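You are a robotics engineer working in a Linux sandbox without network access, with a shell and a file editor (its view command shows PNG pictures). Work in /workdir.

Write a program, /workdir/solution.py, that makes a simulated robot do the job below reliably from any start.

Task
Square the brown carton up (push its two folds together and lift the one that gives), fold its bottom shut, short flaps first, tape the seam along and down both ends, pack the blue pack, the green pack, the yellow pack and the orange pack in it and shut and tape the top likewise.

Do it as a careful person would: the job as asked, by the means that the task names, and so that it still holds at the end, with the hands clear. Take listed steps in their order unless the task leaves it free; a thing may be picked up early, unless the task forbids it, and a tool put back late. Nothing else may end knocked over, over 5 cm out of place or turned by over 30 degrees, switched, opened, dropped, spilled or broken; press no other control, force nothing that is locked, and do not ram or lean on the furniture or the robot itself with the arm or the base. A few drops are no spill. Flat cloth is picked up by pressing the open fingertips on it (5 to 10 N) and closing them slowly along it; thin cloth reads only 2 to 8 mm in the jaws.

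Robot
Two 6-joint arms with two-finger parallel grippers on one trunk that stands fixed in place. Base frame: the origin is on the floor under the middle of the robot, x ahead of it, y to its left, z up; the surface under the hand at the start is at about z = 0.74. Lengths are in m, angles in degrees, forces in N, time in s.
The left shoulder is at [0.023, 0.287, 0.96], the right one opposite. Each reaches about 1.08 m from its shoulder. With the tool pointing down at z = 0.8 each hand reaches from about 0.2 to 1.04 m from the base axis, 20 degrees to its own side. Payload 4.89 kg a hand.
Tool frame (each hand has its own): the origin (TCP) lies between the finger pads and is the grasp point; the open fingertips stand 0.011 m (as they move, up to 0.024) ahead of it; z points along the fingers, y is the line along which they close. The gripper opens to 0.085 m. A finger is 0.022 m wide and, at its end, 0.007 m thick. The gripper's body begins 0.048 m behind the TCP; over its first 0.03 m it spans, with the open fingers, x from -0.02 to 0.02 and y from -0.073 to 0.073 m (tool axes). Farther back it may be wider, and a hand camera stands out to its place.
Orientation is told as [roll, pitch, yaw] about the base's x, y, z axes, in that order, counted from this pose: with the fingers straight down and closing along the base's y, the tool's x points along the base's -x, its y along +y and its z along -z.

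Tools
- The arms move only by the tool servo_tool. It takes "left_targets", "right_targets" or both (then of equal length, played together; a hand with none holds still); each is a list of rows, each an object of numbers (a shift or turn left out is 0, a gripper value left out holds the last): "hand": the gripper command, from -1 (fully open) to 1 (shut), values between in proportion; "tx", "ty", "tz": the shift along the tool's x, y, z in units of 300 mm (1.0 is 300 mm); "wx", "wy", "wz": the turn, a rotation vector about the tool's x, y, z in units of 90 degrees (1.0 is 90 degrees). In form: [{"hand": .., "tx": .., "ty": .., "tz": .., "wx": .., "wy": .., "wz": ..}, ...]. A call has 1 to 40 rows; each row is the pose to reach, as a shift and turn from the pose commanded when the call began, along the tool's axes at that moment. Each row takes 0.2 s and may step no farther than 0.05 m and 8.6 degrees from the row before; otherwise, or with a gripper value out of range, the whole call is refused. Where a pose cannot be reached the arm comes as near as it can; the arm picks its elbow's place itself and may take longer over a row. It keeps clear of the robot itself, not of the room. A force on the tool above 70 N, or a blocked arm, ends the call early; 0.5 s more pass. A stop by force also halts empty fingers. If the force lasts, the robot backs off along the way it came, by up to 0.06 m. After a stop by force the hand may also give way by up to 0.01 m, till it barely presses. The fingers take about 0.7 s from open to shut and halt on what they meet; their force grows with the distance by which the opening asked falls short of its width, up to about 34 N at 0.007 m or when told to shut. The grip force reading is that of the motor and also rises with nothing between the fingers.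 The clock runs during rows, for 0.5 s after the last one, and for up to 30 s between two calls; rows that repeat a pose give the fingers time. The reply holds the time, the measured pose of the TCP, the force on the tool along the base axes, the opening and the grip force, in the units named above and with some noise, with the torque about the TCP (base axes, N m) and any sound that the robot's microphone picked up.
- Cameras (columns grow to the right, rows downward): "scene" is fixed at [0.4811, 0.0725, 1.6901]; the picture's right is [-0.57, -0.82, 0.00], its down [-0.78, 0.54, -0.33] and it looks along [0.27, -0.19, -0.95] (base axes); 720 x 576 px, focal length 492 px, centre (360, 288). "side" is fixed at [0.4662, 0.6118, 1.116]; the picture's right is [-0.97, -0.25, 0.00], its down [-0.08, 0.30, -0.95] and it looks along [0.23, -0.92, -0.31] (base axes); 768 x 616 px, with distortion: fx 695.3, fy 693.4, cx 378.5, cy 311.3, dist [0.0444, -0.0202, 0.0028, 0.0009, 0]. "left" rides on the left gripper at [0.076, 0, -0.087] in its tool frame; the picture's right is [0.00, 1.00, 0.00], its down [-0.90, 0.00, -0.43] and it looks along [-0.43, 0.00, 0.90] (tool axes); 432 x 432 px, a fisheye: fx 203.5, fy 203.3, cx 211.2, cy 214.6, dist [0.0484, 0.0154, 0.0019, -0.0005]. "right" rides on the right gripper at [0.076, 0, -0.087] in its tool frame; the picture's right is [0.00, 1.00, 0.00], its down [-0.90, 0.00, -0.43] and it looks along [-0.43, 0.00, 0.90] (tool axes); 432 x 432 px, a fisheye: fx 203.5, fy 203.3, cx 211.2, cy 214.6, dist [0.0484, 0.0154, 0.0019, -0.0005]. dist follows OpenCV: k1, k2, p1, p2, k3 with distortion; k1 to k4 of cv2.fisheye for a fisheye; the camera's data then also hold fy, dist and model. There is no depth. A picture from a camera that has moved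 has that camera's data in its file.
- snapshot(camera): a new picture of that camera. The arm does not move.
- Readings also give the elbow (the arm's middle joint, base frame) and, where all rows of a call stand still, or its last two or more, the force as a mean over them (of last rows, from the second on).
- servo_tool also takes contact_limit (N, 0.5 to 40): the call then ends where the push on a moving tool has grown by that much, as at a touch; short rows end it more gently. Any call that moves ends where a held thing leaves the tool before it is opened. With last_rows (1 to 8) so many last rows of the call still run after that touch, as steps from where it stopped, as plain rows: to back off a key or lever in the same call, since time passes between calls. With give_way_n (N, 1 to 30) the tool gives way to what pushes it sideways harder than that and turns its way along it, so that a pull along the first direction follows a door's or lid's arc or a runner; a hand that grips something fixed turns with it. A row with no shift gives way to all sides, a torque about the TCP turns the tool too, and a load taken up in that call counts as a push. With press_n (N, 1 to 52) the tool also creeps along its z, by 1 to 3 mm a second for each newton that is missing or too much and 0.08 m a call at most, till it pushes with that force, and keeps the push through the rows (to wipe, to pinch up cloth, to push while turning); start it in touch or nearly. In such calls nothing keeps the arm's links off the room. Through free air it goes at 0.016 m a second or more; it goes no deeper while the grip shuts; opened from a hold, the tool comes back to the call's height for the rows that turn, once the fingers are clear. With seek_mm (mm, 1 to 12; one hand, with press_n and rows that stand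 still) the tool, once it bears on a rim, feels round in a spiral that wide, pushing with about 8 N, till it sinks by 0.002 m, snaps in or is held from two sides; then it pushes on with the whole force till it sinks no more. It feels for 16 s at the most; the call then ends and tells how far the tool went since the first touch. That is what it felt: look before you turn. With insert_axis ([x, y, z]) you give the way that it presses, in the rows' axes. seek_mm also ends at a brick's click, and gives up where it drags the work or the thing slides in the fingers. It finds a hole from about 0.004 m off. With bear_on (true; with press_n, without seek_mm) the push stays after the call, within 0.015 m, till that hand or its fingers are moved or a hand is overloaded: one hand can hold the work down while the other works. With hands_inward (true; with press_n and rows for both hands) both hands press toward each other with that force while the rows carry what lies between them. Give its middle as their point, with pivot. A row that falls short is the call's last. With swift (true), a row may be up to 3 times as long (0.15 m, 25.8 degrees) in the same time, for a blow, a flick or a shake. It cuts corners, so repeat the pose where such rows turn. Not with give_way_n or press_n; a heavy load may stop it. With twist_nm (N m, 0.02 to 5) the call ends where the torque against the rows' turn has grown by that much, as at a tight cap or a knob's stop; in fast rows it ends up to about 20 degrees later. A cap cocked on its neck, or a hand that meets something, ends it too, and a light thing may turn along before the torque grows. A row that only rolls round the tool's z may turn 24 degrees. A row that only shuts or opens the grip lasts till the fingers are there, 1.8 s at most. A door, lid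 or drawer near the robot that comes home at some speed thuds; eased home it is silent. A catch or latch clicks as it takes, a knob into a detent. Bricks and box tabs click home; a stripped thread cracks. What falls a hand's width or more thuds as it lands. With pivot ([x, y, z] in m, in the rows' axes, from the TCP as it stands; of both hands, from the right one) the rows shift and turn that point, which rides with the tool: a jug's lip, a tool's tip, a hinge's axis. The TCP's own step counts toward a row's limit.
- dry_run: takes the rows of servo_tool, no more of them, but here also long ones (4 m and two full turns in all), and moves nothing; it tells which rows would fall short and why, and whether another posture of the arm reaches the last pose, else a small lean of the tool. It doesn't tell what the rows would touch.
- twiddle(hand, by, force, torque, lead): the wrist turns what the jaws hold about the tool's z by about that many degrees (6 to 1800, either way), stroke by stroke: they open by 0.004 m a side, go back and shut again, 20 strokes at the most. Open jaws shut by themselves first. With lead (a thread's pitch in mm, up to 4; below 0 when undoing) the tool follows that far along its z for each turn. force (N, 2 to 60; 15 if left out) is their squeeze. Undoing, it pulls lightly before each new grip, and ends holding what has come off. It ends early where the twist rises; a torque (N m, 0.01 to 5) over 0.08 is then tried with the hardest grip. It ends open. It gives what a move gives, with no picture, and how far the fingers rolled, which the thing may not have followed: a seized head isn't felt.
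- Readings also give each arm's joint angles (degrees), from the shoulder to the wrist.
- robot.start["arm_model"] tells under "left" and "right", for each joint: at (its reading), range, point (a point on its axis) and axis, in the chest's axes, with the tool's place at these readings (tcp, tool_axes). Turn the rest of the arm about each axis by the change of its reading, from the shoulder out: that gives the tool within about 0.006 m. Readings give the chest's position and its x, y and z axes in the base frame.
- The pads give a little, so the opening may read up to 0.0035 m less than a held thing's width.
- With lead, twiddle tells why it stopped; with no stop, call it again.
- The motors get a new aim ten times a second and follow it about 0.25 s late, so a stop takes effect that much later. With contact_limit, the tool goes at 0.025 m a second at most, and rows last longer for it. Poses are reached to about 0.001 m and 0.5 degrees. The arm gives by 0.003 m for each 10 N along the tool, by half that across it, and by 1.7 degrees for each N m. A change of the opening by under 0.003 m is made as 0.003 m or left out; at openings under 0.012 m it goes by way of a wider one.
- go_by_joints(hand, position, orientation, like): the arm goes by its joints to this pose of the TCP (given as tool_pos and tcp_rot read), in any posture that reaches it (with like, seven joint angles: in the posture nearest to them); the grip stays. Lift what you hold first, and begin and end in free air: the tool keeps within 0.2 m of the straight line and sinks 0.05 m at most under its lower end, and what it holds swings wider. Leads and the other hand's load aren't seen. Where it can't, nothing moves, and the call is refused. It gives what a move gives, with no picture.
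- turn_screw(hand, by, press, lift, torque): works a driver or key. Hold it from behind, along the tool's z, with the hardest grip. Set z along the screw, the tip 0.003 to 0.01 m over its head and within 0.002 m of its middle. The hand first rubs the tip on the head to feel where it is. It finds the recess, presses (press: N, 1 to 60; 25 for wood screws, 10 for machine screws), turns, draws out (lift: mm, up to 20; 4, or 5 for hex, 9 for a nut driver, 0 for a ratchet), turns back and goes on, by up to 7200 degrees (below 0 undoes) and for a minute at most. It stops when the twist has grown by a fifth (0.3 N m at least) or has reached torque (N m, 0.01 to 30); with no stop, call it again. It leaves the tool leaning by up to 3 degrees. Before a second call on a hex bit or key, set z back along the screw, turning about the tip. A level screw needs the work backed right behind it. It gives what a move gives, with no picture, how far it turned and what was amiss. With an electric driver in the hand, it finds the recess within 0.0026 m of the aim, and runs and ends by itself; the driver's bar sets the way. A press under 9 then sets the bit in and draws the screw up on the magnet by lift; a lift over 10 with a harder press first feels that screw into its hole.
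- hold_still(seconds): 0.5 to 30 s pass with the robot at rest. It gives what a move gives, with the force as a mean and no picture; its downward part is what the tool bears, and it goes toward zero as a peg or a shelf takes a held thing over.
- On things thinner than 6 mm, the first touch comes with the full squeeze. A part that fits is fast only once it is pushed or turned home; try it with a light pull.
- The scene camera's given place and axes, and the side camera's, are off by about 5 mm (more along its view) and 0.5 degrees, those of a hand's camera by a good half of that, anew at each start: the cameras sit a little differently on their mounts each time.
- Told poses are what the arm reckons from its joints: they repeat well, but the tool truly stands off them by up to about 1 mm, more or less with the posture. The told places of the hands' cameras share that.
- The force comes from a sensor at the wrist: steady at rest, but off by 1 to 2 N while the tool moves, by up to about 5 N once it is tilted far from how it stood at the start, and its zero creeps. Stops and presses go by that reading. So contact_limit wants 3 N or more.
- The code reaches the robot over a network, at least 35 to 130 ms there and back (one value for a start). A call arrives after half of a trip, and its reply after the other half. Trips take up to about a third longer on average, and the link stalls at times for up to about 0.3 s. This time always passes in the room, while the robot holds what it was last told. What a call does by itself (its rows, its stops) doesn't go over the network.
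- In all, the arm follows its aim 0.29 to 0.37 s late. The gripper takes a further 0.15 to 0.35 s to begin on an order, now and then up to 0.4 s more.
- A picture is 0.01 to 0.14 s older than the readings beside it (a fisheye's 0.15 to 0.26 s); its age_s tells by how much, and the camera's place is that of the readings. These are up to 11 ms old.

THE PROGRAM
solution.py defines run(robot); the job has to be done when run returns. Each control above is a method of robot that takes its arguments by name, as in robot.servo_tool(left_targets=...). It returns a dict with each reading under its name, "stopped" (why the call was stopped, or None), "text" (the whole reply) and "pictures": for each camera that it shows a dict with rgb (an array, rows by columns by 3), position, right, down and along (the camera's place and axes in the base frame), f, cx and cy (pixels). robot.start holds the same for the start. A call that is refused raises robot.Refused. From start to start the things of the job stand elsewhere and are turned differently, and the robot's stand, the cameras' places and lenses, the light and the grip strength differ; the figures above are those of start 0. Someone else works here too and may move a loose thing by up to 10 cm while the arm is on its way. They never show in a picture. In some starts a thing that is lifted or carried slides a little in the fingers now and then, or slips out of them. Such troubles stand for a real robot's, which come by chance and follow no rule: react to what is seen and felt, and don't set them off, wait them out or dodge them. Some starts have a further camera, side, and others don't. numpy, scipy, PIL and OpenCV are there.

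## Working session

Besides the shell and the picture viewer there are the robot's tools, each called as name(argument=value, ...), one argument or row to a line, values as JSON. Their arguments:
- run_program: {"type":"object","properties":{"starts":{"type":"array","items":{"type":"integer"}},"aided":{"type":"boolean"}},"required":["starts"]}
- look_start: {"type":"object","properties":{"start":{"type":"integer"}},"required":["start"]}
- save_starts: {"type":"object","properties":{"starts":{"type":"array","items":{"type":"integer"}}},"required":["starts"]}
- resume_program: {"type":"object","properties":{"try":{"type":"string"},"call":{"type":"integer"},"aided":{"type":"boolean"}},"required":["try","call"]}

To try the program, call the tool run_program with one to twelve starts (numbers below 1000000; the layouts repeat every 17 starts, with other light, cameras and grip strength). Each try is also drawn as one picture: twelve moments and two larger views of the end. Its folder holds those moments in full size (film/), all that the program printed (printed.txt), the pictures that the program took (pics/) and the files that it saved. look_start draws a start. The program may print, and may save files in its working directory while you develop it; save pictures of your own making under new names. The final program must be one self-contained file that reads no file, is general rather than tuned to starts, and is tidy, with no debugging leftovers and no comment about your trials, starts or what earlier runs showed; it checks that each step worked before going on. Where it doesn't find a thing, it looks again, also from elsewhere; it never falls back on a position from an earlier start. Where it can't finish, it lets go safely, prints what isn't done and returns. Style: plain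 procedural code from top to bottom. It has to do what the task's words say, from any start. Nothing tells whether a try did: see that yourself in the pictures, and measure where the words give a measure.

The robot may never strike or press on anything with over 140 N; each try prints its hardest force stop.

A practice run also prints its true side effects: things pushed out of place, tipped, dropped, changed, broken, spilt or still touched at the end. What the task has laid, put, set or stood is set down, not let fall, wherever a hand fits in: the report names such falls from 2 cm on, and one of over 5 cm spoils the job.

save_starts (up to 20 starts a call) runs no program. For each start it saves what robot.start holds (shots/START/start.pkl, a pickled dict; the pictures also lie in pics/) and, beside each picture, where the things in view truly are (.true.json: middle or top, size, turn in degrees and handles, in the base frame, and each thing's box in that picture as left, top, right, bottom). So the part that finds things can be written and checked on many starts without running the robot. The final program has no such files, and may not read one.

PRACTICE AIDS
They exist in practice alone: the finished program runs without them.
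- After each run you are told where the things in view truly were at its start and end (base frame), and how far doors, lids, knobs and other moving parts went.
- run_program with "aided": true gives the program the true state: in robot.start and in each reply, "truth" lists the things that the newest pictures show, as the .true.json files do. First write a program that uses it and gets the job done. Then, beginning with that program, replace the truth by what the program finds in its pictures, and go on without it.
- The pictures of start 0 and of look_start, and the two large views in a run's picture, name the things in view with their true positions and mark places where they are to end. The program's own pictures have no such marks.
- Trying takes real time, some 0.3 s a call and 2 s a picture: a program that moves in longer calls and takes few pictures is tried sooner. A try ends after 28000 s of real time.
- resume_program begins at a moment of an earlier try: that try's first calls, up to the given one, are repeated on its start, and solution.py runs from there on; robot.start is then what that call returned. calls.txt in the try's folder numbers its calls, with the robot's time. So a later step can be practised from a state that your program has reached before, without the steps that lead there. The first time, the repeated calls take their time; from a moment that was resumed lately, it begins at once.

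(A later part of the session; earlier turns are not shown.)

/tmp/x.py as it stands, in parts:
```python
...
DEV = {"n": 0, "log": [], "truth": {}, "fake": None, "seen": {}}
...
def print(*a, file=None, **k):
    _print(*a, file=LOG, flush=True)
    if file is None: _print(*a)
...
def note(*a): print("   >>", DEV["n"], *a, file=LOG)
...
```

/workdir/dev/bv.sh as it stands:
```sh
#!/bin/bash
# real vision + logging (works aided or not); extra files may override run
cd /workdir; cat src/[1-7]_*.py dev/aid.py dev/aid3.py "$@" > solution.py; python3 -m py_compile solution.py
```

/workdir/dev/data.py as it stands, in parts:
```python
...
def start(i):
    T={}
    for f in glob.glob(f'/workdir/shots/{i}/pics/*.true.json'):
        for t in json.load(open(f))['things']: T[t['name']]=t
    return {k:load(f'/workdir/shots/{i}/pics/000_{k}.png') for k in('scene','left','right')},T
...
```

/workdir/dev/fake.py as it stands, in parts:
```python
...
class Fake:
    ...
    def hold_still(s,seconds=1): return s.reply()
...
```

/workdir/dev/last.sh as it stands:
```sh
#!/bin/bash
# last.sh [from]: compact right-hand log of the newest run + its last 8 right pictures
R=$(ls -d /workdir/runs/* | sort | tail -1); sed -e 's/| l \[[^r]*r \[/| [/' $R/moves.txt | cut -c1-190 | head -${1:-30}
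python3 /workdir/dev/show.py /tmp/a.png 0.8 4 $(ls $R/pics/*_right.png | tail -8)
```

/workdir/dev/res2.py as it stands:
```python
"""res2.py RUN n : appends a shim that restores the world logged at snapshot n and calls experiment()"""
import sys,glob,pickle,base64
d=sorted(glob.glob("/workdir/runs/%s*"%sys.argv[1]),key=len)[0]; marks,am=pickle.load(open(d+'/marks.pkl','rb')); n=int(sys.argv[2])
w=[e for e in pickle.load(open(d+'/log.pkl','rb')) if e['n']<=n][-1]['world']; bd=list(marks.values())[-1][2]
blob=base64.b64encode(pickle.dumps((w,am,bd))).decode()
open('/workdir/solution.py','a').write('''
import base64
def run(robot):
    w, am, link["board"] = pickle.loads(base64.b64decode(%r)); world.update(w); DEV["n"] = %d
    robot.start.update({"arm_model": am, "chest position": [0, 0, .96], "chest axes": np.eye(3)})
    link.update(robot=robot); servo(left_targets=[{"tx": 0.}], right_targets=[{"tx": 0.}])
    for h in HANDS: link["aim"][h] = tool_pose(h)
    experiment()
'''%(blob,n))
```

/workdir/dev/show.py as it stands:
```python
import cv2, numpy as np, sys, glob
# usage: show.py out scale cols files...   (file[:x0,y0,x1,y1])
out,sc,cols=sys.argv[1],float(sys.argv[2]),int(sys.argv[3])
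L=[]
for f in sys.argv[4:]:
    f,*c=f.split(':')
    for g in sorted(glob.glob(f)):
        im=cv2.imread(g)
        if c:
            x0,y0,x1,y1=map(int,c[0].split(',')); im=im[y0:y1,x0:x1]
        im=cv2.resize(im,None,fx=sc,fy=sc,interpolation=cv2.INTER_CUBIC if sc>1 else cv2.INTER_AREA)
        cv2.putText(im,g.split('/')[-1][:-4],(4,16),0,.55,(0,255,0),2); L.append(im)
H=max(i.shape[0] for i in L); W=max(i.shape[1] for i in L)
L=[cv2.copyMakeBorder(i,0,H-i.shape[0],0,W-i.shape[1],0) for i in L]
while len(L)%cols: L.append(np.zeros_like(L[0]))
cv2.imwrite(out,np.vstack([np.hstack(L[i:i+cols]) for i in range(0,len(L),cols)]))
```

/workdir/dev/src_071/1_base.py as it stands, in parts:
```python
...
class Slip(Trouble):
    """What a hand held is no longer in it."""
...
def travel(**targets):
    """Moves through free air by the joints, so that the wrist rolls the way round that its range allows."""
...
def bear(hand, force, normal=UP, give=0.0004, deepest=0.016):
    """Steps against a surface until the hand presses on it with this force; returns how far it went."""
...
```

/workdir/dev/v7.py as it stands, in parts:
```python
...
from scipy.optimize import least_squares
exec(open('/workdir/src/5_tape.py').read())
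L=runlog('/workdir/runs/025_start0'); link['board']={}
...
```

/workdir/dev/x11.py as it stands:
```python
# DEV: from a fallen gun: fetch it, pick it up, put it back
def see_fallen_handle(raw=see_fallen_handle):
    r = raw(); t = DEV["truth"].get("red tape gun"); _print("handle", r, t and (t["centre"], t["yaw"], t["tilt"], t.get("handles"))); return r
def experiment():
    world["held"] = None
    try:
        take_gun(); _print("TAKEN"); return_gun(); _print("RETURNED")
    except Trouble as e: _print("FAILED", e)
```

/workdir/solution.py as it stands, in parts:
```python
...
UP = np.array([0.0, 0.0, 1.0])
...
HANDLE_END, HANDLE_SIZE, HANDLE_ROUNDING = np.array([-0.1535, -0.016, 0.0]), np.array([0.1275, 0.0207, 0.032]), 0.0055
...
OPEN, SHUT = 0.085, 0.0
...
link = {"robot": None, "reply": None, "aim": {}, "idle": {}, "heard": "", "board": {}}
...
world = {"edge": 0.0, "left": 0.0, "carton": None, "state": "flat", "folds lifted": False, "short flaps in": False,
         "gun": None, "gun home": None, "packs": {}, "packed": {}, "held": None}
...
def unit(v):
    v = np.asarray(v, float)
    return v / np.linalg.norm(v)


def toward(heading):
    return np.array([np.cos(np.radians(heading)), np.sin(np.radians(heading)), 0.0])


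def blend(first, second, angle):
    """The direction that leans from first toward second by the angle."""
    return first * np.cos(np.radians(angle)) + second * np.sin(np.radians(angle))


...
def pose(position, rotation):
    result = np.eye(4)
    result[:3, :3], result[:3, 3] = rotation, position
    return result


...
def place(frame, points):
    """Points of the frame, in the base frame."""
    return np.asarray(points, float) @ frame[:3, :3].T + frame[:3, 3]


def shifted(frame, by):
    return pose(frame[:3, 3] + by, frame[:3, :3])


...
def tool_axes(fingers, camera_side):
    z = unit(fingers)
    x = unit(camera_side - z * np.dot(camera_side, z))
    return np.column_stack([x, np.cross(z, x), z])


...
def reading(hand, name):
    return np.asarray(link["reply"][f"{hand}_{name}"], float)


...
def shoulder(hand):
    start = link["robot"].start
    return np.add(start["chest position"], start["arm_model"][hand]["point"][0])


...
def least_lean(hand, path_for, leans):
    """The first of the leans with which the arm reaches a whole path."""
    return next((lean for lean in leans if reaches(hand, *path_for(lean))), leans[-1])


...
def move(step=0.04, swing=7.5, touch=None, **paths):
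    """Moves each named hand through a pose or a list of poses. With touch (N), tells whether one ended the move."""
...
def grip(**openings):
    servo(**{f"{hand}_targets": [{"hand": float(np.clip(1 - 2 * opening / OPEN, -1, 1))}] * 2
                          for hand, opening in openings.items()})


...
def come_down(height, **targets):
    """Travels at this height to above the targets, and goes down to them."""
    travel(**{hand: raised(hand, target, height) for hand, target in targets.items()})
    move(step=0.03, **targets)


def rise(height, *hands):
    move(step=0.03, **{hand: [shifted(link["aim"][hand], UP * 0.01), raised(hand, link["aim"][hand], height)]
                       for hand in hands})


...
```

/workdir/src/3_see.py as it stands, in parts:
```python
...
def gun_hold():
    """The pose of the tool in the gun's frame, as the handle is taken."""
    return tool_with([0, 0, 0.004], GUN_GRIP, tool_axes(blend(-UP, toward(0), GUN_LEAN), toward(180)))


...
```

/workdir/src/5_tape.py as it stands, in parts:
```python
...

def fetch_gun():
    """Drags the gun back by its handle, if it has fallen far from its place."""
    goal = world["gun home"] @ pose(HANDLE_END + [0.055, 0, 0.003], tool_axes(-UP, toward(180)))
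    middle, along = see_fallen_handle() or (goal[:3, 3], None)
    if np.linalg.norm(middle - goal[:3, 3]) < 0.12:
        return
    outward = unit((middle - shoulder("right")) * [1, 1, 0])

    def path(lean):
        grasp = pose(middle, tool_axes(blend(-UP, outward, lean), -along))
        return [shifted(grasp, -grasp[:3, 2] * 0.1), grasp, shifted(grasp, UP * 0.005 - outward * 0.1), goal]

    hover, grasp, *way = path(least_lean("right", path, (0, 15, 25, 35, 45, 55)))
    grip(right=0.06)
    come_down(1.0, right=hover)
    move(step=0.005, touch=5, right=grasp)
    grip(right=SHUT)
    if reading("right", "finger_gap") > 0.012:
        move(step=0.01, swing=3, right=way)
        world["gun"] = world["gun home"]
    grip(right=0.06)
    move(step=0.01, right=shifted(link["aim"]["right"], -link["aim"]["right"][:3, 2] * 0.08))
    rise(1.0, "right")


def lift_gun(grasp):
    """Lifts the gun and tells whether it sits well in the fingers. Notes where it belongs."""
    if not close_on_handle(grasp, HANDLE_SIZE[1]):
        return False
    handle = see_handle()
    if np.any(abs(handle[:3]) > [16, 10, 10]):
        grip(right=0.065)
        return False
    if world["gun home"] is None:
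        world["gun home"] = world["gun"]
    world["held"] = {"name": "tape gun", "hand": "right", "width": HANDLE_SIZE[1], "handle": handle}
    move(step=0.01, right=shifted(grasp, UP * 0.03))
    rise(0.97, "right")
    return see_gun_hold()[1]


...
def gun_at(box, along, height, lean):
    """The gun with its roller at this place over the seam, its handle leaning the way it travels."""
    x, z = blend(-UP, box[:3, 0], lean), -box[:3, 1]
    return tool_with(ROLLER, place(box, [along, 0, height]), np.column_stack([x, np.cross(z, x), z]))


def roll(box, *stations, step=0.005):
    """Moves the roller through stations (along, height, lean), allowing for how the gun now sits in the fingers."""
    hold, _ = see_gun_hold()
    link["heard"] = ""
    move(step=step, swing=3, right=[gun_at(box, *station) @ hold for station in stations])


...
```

```bash
cd /workdir && bash dev/last.sh 16;  bash dev/bv.sh dev/x11.py && python3 dev/res2.py 072_start9 999
```

```text
1000 t234  | [0.8389, -0.3231, 1.1725] F[0.9, -0.6, -0.6] g0.0000 
1001 t240 travel:328 look_at:449 see_fallen_handle:684 | [0.8965, -0.4687, 1.0063] F[0.1, -0.2, -0.2] g0.0000 
1003 t242 travel:328 look_at:449 see_fallen_handle:684 | [0.8956, -0.6681, 1.0053] F[-0.2, 0.1, -0.4] g0.0000 
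1005 t244 travel:328 look_at:449 see_fallen_handle:684 | [0.8969, -0.3293, 1.0053] F[0.4, 0.3, -0.6] g0.0000 
1007 t247 travel:328 look_at:449 see_fallen_handle:684 | [0.8971, -0.5681, 1.0063] F[-0.1, 0.1, -0.4] g0.0000 
1009 t249 grip:305 fetch_gun:1190 take_gun:1234 | [0.8968, -0.5684, 1.0055] F[-0.3, 0.0, -1.0] g0.0608 
1010 t253 travel:328 come_down:335 fetch_gun:1191 | [0.9665, -0.6111, 1.0003] F[0.0, 0.0, -0.8] g0.0608 
1011 t254 come_down:336 fetch_gun:1191 take_gun:1234 | [0.9664, -0.611, 0.8667] F[0.2, 0.2, -0.2] g0.0608 
1012 t259 fetch_gun:1192 take_gun:1234 experiment:1695 | [0.9913, -0.616, 0.7698] F[0.5, 0.4, -0.5] g0.0608 
1013 t262 grip:305 fetch_gun:1193 take_gun:1234 | [0.9914, -0.6158, 0.7706] F[1.6, -0.8, 1.4] g0.0384 
1014 t271 fetch_gun:1195 take_gun:1234 experiment:1695 | [0.6771, -0.6026, 0.773] F[0.6, 0.7, -0.8] g0.0352 
1015 t272 fetch_gun:1195 take_gun:1234 experiment:1695 | [0.6696, -0.6024, 0.7734] F[1.2, 0.2, -1.0] g0.0352 
1016 t273 grip:305 fetch_gun:1197 take_gun:1234 | [0.6693, -0.6019, 0.7725] F[0.0, -0.1, -0.3] g0.0605 
1017 t276 fetch_gun:1198 take_gun:1234 experiment:1695 | [0.6698, -0.603, 0.8529] F[0.1, -0.4, -0.8] g0.0605 
1018 t278 rise:340 fetch_gun:1199 take_gun:1234 | [0.6694, -0.6032, 1.0004] F[-0.4, -0.4, -0.6] g0.0605 
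1019 t280 travel:328 look_at:449 search:458 | [0.8104, -0.5906, 0.9817] F[-0.2, -0.2, -0.5] g0.0605 
```

resume_program(
  try="072_start9",
  call=115,
  aided=true,
)

```text
start 9: the program ran to its end; ended at 318 s after 34 calls; force stops 0; side effects: pk carton back bottom is still touched; pk carton front bottom is still touched; picture: runs/076_start9/film.png
truly, at the start (base frame, m): brown carton middle [0.647, -0.168, 0.742], turned -80.0 degrees; blue pack middle [0.625, 0.077, 0.757], turned 120.0 degrees; brown carton inside top [0.605, -0.176, 0.818], turned -80.0 degrees; green pack middle [0.582, 0.184, 0.755], turned 174.0 degrees; yellow pack middle [0.744, 0.021, 0.753], turned 37.0 degrees; orange pack middle [0.813, 0.204, 0.754], turned 68.0 degrees; brown carton back wall middle [0.672, -0.316, 0.751], turned to 178.0 degrees (shut 90.0, open 0.0); brown carton back bottom flap middle [0.587, -0.331, 0.751], turned to 0.0 degrees (shut 90.0, open 0.0); brown carton right wall middle [0.678, -0.346, 0.744], turned to 2.0 degrees (shut 90.0, open 0.0); brown carton right bottom flap middle [0.596, -0.36, 0.744], turned to -0.0 degrees (shut 90.0, open 0.0); brown carton back top flap middle [0.757, -0.301, 0.751], turned to 0.0 degrees (shut 90.0, open 0.0); brown carton front bottom flap middle [0.561, -0.183, 0.742], turned to 0.0 degrees (shut 90.0, open 0.0); brown carton left wall middle [0.641, -0.139, 0.748], turned to 2.0 degrees (shut 90.0, open 0.0); brown carton left bottom flap middle [0.56, -0.153, 0.748], turned to 0.0 degrees (shut 90.0, open 0.0); brown carton front top flap middle [0.732, -0.153, 0.742], turned to 0.0 degrees (shut 90.0, open 0.0); brown carton left top flap middle [0.723, -0.124, 0.748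], turned to 0.0 degrees (shut 90.0, open 0.0)
truly, at the end (base frame, m): brown carton middle [0.653, -0.198, 0.864], turned -43.0 degrees; blue pack middle [0.625, 0.077, 0.757], turned 120.0 degrees; brown carton inside top [0.706, -0.143, 0.906], turned -43.0 degrees; green pack middle [0.582, 0.184, 0.755], turned 174.0 degrees; yellow pack middle [0.744, 0.021, 0.753], turned 37.0 degrees; orange pack middle [0.813, 0.204, 0.754], turned 68.0 degrees; brown carton left bottom flap middle [0.657, -0.098, 0.908], turned to 89.6 degrees (shut 90.0, open 0.0); brown carton left wall middle [0.631, -0.071, 0.864], turned to 87.6 degrees (shut 90.0, open 0.0); brown carton front bottom flap middle [0.679, -0.171, 0.914], turned to 87.1 degrees (shut 90.0, open 0.0); brown carton back bottom flap middle [0.737, -0.119, 0.914], turned to 87.1 degrees (shut 90.0, open 0.0); brown carton back wall middle [0.763, -0.091, 0.864], turned to 92.4 degrees (shut 90.0, open 0.0); brown carton left top flap middle [0.631, -0.071, 0.781], turned to 0.0 degrees (shut 90.0, open 0.0); brown carton right bottom flap middle [0.759, -0.191, 0.908], turned to 89.6 degrees (shut 90.0, open 0.0); brown carton front top flap middle [0.654, -0.197, 0.778], turned to 2.2 degrees (shut 90.0, open 0.0); brown carton back top flap middle [0.763, -0.092, 0.778], turned to 0.8 degrees (shut 90.0, open 0.0); brown carton right wall middle [0.786, -0.218, 0.864], turned to 87.6 degrees (shut 90.0, open 0.0)
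truly, parts that move: brown carton back wall turns from 90 (shut) to 0 (open) degrees: 178 at the start, 45 to 178 on the way, 92.4 at the end; brown carton back bottom flap turns from 90 (shut) to 0 (open) degrees: 0 at the start, 0 to 90.4 on the way, 87.1 at the end; brown carton right wall turns from 90 (shut) to 0 (open) degrees: 2 at the start, 2 to 135.1 on the way, 87.6 at the end; brown carton right bottom flap turns from 90 (shut) to 0 (open) degrees: -0 at the start, -0 to 94.7 on the way, 89.6 at the end; brown carton back top flap turns from 90 (shut) to 0 (open) degrees: 0 at the start, -0.1 to 1 on the way, 0.8 at the end; brown carton front bottom flap turns from 90 (shut) to 0 (open) degrees: 0 at the start, 0 to 90.3 on the way, 87.1 at the end; brown carton left wall turns from 90 (shut) to 0 (open) degrees: 2 at the start, 2 to 135.1 on the way, 87.6 at the end; brown carton left bottom flap turns from 90 (shut) to 0 (open) degrees: 0 at the start, 0 to 93.4 on the way, 89.6 at the end
handle (array([ 1.015 , -0.4581,  0.8341]), array([-0.496 ,  0.8344, -0.2403])) None
TAKEN
RETURNED
```

```bash
cd /workdir && bash dev/last.sh 16;  bash dev/bv.sh dev/x11.py && python3 dev/res2.py 072_start3 999
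```

```text
1000 t249  | [0.8348, -0.2778, 1.1068] F[0.7, -0.4, 0.1] g0.0000 
1001 t254 travel:328 look_at:449 see_fallen_handle:684 | [0.8954, -0.3943, 1.0031] F[0.1, 0.4, 1.1] g0.0000 
1003 t256 travel:328 look_at:449 see_fallen_handle:684 | [0.8935, -0.6061, 1.0026] F[0.0, 0.3, 0.9] g0.0000 
1005 t258 grip:305 fetch_gun:1190 take_gun:1234 | [0.8937, -0.6056, 1.0031] F[0.5, -0.2, 0.8] g0.0599 
1006 t263 travel:328 come_down:335 fetch_gun:1191 | [0.9895, -0.4569, 1.0006] F[0.5, 0.1, 0.8] g0.0599 
1007 t264 come_down:336 fetch_gun:1191 take_gun:1234 | [0.9897, -0.4573, 0.9305] F[0.0, 0.0, 1.0] g0.0599 
1008 t269 fetch_gun:1192 take_gun:1234 experiment:1695 | [1.0154, -0.4574, 0.834] F[0.8, -0.3, 0.9] g0.0599 
1009 t270 grip:305 fetch_gun:1193 take_gun:1234 | [1.0153, -0.4576, 0.8342] F[0.3, 0.3, 1.9] g0.0243 
1010 t279 fetch_gun:1195 take_gun:1234 experiment:1695 | [0.6605, -0.5512, 0.7851] F[3.2, 1.8, 10.6] g0.0219 
1011 t281 fetch_gun:1195 take_gun:1234 experiment:1695 | [0.6277, -0.5652, 0.7831] F[7.5, 3.8, 24.1] g0.0219 
1012 t283 grip:305 fetch_gun:1197 take_gun:1234 | [0.6269, -0.5658, 0.7837] F[0.2, 0.3, 0.4] g0.0608 
1013 t286 fetch_gun:1198 take_gun:1234 experiment:1695 | [0.6241, -0.5648, 0.8515] F[0.2, -0.4, 0.2] g0.0608 
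1014 t288 rise:340 fetch_gun:1199 take_gun:1234 | [0.6239, -0.5652, 0.9991] F[0.2, 0.4, 0.4] g0.0608 
1015 t290 travel:328 look_at:449 search:458 | [0.7498, -0.5117, 0.9824] F[0.5, -0.2, 1.0] g0.0608 
   >> 1016 gun (array([ 0.7001, -0.5111]), 28) 
1017 t291 grip:305 close_on_handle:1153 lift_gun:1204 | [0.7493, -0.5112, 0.9826] F[0.3, 0.2, 0.6] g0.0656 
```

resume_program(
  try="072_start3",
  call=109,
  aided=true,
)

```text
start 3: the program ran to its end; ended at 349 s after 58 calls; force stops 0; side effects: pk carton back bottom is still touched; pk carton front bottom is still touched; picture: runs/077_start3/film.png
truly, at the start (base frame, m): brown carton middle [0.714, -0.076, 0.742], turned -88.0 degrees; blue pack middle [0.682, 0.174, 0.757], turned -83.0 degrees; brown carton inside top [0.672, -0.077, 0.818], turned -88.0 degrees; green pack middle [0.806, 0.1, 0.755], turned 136.0 degrees; yellow pack middle [0.885, 0.236, 0.753], turned -180.0 degrees; orange pack middle [0.774, 0.201, 0.754], turned 86.0 degrees; brown carton back bottom flap middle [0.633, -0.229, 0.751], turned to 0.0 degrees (shut 90.0, open 0.0); brown carton right bottom flap middle [0.638, -0.259, 0.744], turned to -0.0 degrees (shut 90.0, open 0.0); brown carton back wall middle [0.72, -0.226, 0.751], turned to 178.0 degrees (shut 90.0, open 0.0); brown carton right wall middle [0.721, -0.256, 0.744], turned to 2.0 degrees (shut 90.0, open 0.0); brown carton front bottom flap middle [0.628, -0.079, 0.742], turned to 0.0 degrees (shut 90.0, open 0.0); brown carton left bottom flap middle [0.631, -0.049, 0.748], turned to 0.0 degrees (shut 90.0, open 0.0); brown carton back top flap middle [0.806, -0.222, 0.751], turned to 0.0 degrees (shut 90.0, open 0.0);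 brown carton right top flap middle [0.803, -0.253, 0.744], turned to -0.0 degrees (shut 90.0, open 0.0); brown carton left wall middle [0.713, -0.046, 0.748], turned to 2.0 degrees (shut 90.0, open 0.0); brown carton front top flap middle [0.801, -0.073, 0.742], turned to 0.0 degrees (shut 90.0, open 0.0)
truly, at the end (base frame, m): brown carton middle [0.651, -0.16, 0.864], turned -45.0 degrees; blue pack middle [0.682, 0.174, 0.757], turned -83.0 degrees; brown carton inside top [0.705, -0.106, 0.906], turned -45.0 degrees; green pack middle [0.806, 0.1, 0.755], turned 136.0 degrees; yellow pack middle [0.885, 0.236, 0.753], turned -180.0 degrees; orange pack middle [0.774, 0.201, 0.754], turned 86.0 degrees; brown carton left bottom flap middle [0.657, -0.058, 0.909], turned to 89.3 degrees (shut 90.0, open 0.0); brown carton left wall middle [0.631, -0.031, 0.864], turned to 89.1 degrees (shut 90.0, open 0.0); brown carton back bottom flap middle [0.735, -0.08, 0.919], turned to 80.0 degrees (shut 90.0, open 0.0); brown carton front bottom flap middle [0.678, -0.133, 0.918], turned to 81.8 degrees (shut 90.0, open 0.0); brown carton back wall middle [0.762, -0.053, 0.864], turned to 90.9 degrees (shut 90.0, open 0.0); brown carton left top flap middle [0.631, -0.031, 0.781], turned to 0.0 degrees (shut 90.0, open 0.0); brown carton right bottom flap middle [0.755, -0.155, 0.909], turned to 89.2 degrees (shut 90.0, open 0.0); brown carton back top flap middle [0.761, -0.054, 0.778], turned to 0.9 degrees (shut 90.0, open 0.0); brown carton front top flap middle [0.652, -0.159, 0.778], turned to 2.0 degrees (shut 90.0, open 0.0); red tape gun middle [0.84, -0.414, 0.769], turned 32.0 degrees
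truly, parts that move: brown carton back bottom flap turns from 90 (shut) to 0 (open) degrees: 0 at the start, 0 to 90.5 on the way, 80 at the end; brown carton right bottom flap turns from 90 (shut) to 0 (open) degrees: -0 at the start, -0 to 93.4 on the way, 89.2 at the end; brown carton back wall turns from 90 (shut) to 0 (open) degrees: 178 at the start, 45 to 178 on the way, 90.9 at the end; brown carton right wall turns from 90 (shut) to 0 (open) degrees: 2 at the start, 2 to 135.1 on the way, 89.1 at the end; brown carton front bottom flap turns from 90 (shut) to 0 (open) degrees: 0 at the start, 0 to 90.3 on the way, 81.8 at the end; brown carton left bottom flap turns from 90 (shut) to 0 (open) degrees: 0 at the start, 0 to 93.2 on the way, 89.3 at the end; brown carton back top flap turns from 90 (shut) to 0 (open) degrees: 0 at the start, 0 to 1.2 on the way, 0.9 at the end; brown carton right top flap turns from 90 (shut) to 0 (open) degrees: -0 at the start, -0 to -0 on the way, -0 at the end
handle (array([ 1.0773, -0.3382,  0.7737]), array([-0.7678,  0.5261,  0.3656])) None
handle (array([ 0.7729, -0.4654,  0.7756]), array([ 0.9631,  0.2665, -0.0374])) None
TAKEN
RETURNED
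```

```bash
cd /workdir && bash dev/last.sh 16
```

```text
1000 t231  | [0.8289, -0.2437, 1.1281] F[0.6, -0.2, -0.1] g0.0000 
1001 t236 travel:328 look_at:449 see_fallen_handle:684 | [0.9452, -0.3088, 1.0056] F[0.2, -0.1, 0.3] g0.0000 
1003 t239 travel:328 look_at:449 see_fallen_handle:684 | [0.944, -0.5072, 1.0064] F[0.5, 0.4, -0.2] g0.0000 
1005 t241 travel:328 look_at:449 see_fallen_handle:684 | [0.9012, -0.1809, 0.9998] F[0.2, -0.1, -1.1] g0.0000 
1007 t244 travel:328 look_at:449 see_fallen_handle:684 | [0.9452, -0.408, 1.0052] F[0.1, 1.2, -0.6] g0.0000 
1009 t246 grip:305 fetch_gun:1190 take_gun:1234 | [0.9454, -0.4077, 1.0054] F[-0.3, 0.8, -1.2] g0.0600 
1010 t250 travel:328 come_down:335 fetch_gun:1191 | [1.0196, -0.3424, 0.9999] F[0.1, -0.3, -0.5] g0.0603 
1011 t252 come_down:336 fetch_gun:1191 take_gun:1234 | [1.0203, -0.3424, 0.8554] F[0.5, 0.1, 0.0] g0.0600 
1012 t256 fetch_gun:1192 take_gun:1234 experiment:1695 | [1.0577, -0.3391, 0.8016] F[0.3, -0.2, -0.7] g0.0603 stopped in row 15 (right hand): the force on the tool changed by as much as was 
1013 t258 grip:305 fetch_gun:1193 take_gun:1234 | [1.058, -0.3398, 0.8032] F[-0.5, 0.6, 1.8] g0.0417 
1014 t267 fetch_gun:1195 take_gun:1234 experiment:1695 | [0.7907, -0.47, 0.805] F[12.7, 9.6, 56.5] g0.0447 
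1015 t269 fetch_gun:1195 take_gun:1234 experiment:1695 | [0.7729, -0.4828, 0.8062] F[15.3, 8.8, 60.3] g0.0447 
1016 t274 grip:305 fetch_gun:1197 take_gun:1234 | [0.7616, -0.4849, 0.7774] F[-0.6, -0.8, 12.6] g0.0696 
1017 t276 fetch_gun:1198 take_gun:1234 experiment:1695 | [0.7609, -0.4844, 0.8044] F[0.4, 0.4, -0.5] g0.0603 stopped in row 4 (right hand): the held thing left the tool; the commanded pose i
1018 t278 fetch_gun:1198 take_gun:1234 experiment:1695 | [0.7607, -0.4825, 0.8524] F[0.6, 0.7, -1.4] g0.0603 
1019 t280 rise:340 fetch_gun:1199 take_gun:1234 | [0.7604, -0.4824, 1.0] F[0.0, -0.1, 0.0] g0.0603 
```

```bash
cd /workdir && python3 - <<'EOF'
p='src/5_tape.py'; s=open(p).read()
a=s.index('def fetch_gun'); b=s.index('def lift_gun')
s=s[:a]+'''def fetch_gun():
    """Drags the gun back by its handle, if it has fallen far from its place."""
    goal = world["gun home"] @ pose(HANDLE_END + [0.055, 0, 0.003], tool_axes(-UP, toward(180)))
    handle = see_fallen_handle()
    if handle is None or np.linalg.norm(handle[0] - goal[:3, 3]) < 0.12:
        return
    middle, along = handle
    outward = unit((middle - shoulder("right")) * [1, 1, 0])

    def path(lean):
        grasp = pose(middle, tool_axes(blend(-UP, outward, lean), -along))
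        return [shifted(grasp, -grasp[:3, 2] * 0.1), grasp, shifted(grasp, UP * 0.02 - outward * 0.1),
                shifted(goal, UP * 0.05)]

    hover, grasp, *way = path(least_lean("right", path, range(5, 65, 10)))
    grip(right=0.06)
    come_down(1.0, right=hover)
    move(step=0.005, touch=5, right=grasp)
    grip(right=SHUT)
    if reading("right", "finger_gap") > 0.012:
        move(step=0.01, swing=3, right=way)
        move(step=0.004, touch=10, right=goal)
        world["gun"] = world["gun home"]
    grip(right=0.065)
    move(step=0.01, right=shifted(link["aim"]["right"], -link["aim"]["right"][:3, 2] * 0.08))
    rise(1.0, "right")


'''+s[b:]
open(p,'w').write(s)
EOF
bash dev/bv.sh dev/x11.py && python3 dev/res2.py 072_start1 999 && sed -i 's/world.update(w); DEV/world.update(w); link["board"] = {}; DEV/' solution.py
```

```text
(no output)
```

resume_program(
  try="071_start137",
  call=144,
  aided=true,
)

```text
start 137: the program ran to its end; ended at 383 s after 35 calls; force stops 0; side effects: pk carton back bottom is still touched; pk carton front bottom is still touched; picture: runs/078_start137/film.png
truly, at the start (base frame, m): blue pack middle [0.76, 0.042, 0.757], turned -166.0 degrees; brown carton inside top [0.729, -0.16, 0.818], turned -72.0 degrees; green pack middle [0.863, 0.034, 0.755], turned 162.0 degrees; yellow pack middle [0.898, 0.149, 0.753], turned 161.0 degrees; orange pack middle [0.761, 0.16, 0.754], turned 49.0 degrees; brown carton back bottom flap middle [0.735, -0.316, 0.751], turned to 0.0 degrees (shut 90.0, open 0.0); brown carton front bottom flap middle [0.687, -0.174, 0.742], turned to 0.0 degrees (shut 90.0, open 0.0); brown carton right bottom flap middle [0.748, -0.343, 0.744], turned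 to -0.0 degrees (shut 90.0, open 0.0); brown carton left bottom flap middle [0.681, -0.144, 0.748], turned to 0.0 degrees (shut 90.0, open 0.0); brown carton back wall middle [0.816, -0.289, 0.751], turned to 178.0 degrees (shut 90.0, open 0.0); brown carton right wall middle [0.826, -0.318, 0.744], turned to 2.0 degrees (shut 90.0, open 0.0); brown carton left wall middle [0.76, -0.118, 0.748], turned to 2.0 degrees (shut 90.0, open 0.0); brown carton back top flap middle [0.898, -0.262, 0.751], turned to 0.0 degrees (shut 90.0, open 0.0); brown carton right top flap middle [0.904, -0.291, 0.744], turned to -0.0 degrees (shut 90.0, open 0.0); brown carton front top flap middle [0.851, -0.119, 0.742], turned to 0.0 degrees (shut 90.0, open 0.0); brown carton left top flap middle [0.838, -0.092, 0.748], turned to 0.0 degrees (shut 90.0, open 0.0)
truly, at the end (base frame, m): brown carton middle [0.699, -0.208, 0.864], turned -46.0 degrees; blue pack middle [0.76, 0.042, 0.757], turned -166.0 degrees; brown carton inside top [0.754, -0.155, 0.906], turned -46.0 degrees; green pack middle [0.863, 0.034, 0.755], turned 162.0 degrees; yellow pack middle [0.898, 0.149, 0.753], turned 161.0 degrees; orange pack middle [0.761, 0.16, 0.754], turned 49.0 degrees; brown carton left bottom flap middle [0.708, -0.108, 0.909], turned to 89.4 degrees (shut 90.0, open 0.0); brown carton left wall middle [0.682, -0.08, 0.864], turned to 87.9 degrees (shut 90.0, open 0.0); brown carton front bottom flap middle [0.726, -0.182, 0.918], turned to 81.0 degrees (shut 90.0, open 0.0); brown carton back bottom flap middle [0.786, -0.132, 0.919], turned to 80.2 degrees (shut 90.0, open 0.0); brown carton back wall middle [0.813, -0.106, 0.864], turned to 92.1 degrees (shut 90.0, open 0.0);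 brown carton left top flap middle [0.682, -0.08, 0.781], turned to 0.0 degrees (shut 90.0, open 0.0); brown carton right bottom flap middle [0.805, -0.206, 0.909], turned to 89.4 degrees (shut 90.0, open 0.0); brown carton front top flap middle [0.699, -0.208, 0.778], turned to 0.8 degrees (shut 90.0, open 0.0); brown carton back top flap middle [0.813, -0.106, 0.778], turned to 1.1 degrees (shut 90.0, open 0.0); red tape gun middle [0.867, -0.532, 0.769], turned 2.0 degrees
truly, parts that move: brown carton back bottom flap turns from 90 (shut) to 0 (open) degrees: 0 at the start, -1.5 to 90.4 on the way, 80.2 at the end; brown carton front bottom flap turns from 90 (shut) to 0 (open) degrees: 0 at the start, -1.5 to 90.3 on the way, 81 at the end; brown carton right bottom flap turns from 90 (shut) to 0 (open) degrees: -0 at the start, -0 to 93.8 on the way, 89.4 at the end; brown carton left bottom flap turns from 90 (shut) to 0 (open) degrees: 0 at the start, 0 to 93.5 on the way, 89.4 at the end; brown carton back wall turns from 90 (shut) to 0 (open) degrees: 178 at the start, 45 to 178 on the way, 92.1 at the end; brown carton right wall turns from 90 (shut) to 0 (open) degrees: 2 at the start, 2 to 135.1 on the way, 87.9 at the end; brown carton left wall turns from 90 (shut) to 0 (open) degrees: 2 at the start, 2 to 135.1 on the way, 87.9 at the end; brown carton back top flap turns from 90 (shut) to 0 (open) degrees: 0 at the start, -1 to 2.1 on the way, 1.1 at the end
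handle (array([ 1.0932, -0.4971,  0.7733]), array([-0.3593,  0.932 , -0.0479])) None
TAKEN
RETURNED
```

```bash
cd /workdir && bash dev/last.sh 16
```

```text
1000 t313  | [0.7897, -0.1441, 1.1569] F[-0.1, 0.2, 0.1] g0.0000 
1001 t317 travel:328 look_at:449 see_fallen_handle:684 | [0.953, -0.4238, 1.002] F[-1.2, 0.2, 0.1] g0.0000 
1003 t318 travel:328 look_at:449 see_fallen_handle:684 | [0.9531, -0.613, 1.0026] F[-0.9, 0.5, 0.5] g0.0000 
1005 t320 grip:305 fetch_gun:1192 take_gun:1237 | [0.9529, -0.6135, 1.0023] F[-1.1, 0.4, -0.2] g0.0595 
1006 t324 travel:328 come_down:335 fetch_gun:1193 | [1.0362, -0.4921, 1.0] F[-1.9, -0.8, 0.4] g0.0595 
1007 t326 come_down:336 fetch_gun:1193 take_gun:1237 | [1.0358, -0.4921, 0.8556] F[-1.6, -0.3, 0.6] g0.0595 
1008 t331 fetch_gun:1194 take_gun:1237 experiment:1698 | [1.0907, -0.4954, 0.777] F[-1.8, 0.1, 1.2] g0.0595 stopped in row 20 (right hand): the force on the tool changed by as much as was as
1009 t332 grip:305 fetch_gun:1195 take_gun:1237 | [1.0912, -0.4949, 0.7793] F[-0.9, 1.3, 4.0] g0.0358 
1010 t341 fetch_gun:1197 take_gun:1237 experiment:1698 | [0.8098, -0.5423, 0.8155] F[0.2, 0.5, -2.9] g0.0221 
1011 t343 fetch_gun:1197 take_gun:1237 experiment:1698 | [0.767, -0.5539, 0.8223] F[-0.3, 0.8, -0.9] g0.0221 
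1012 t345 fetch_gun:1198 take_gun:1237 experiment:1698 | [0.767, -0.5541, 0.7963] F[0.4, -0.4, 1.3] g0.0221 stopped in row 10 (right hand): the force on the tool changed by as much as was as
1013 t347 grip:305 fetch_gun:1200 take_gun:1237 | [0.7667, -0.554, 0.7963] F[-0.1, -0.5, 0.5] g0.0646 
1014 t350 fetch_gun:1201 take_gun:1237 experiment:1698 | [0.7664, -0.5538, 0.8762] F[-0.2, 0.1, -0.1] g0.0646 
1015 t351 rise:340 fetch_gun:1202 take_gun:1237 | [0.7665, -0.5534, 0.9994] F[-0.4, 0.0, 0.3] g0.0646 
1016 t353 travel:328 look_at:449 search:458 | [0.9097, -0.5395, 0.9828] F[-1.2, 0.0, 0.7] g0.0646 
   >> 1017 gun (array([ 0.8495, -0.5326]), 3) 0.5 1.4 h0.6
```

```bash
cd /workdir && cat > dev/x12.py <<'EOF'
# DEV: lets the gun fall once at the far end (bottom or top phase) and goes on with the whole job
def see_fallen_handle(raw=see_fallen_handle):
    r = raw(); note("fallen handle", r); return r
def lay_strip(box, raw=lay_strip):
    share = (abs(link["robot"].start["left_tool_pos"][1]) * 7919.3) % 1
    top = (share * 10) % 1 > 0.4
    if DEV.get("dropped") or top != (box[2, 3] < 0.83): return raw(box)
    DEV["dropped"] = True
    bear("left", 18)
    travel(right=gun_at(box, 0.16, 0.1, 0) @ gun_hold())
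    roll(box, (0.16 - 0.02 * share, 0.1 - 0.094 * share, 0), step=0.02)
    world["held"] = None
    grip(right=0.034); link["robot"].hold_still(seconds=2); DEV["n"] += 1; grip(right=SHUT)
    print("dropped (top %s) at share %.2f, call %d" % (top, share, DEV["n"]))
    raise Slip("the tape gun has slipped out of the fingers")
EOF
bash dev/bv.sh dev/x12.py
```

```text
(no output)
```

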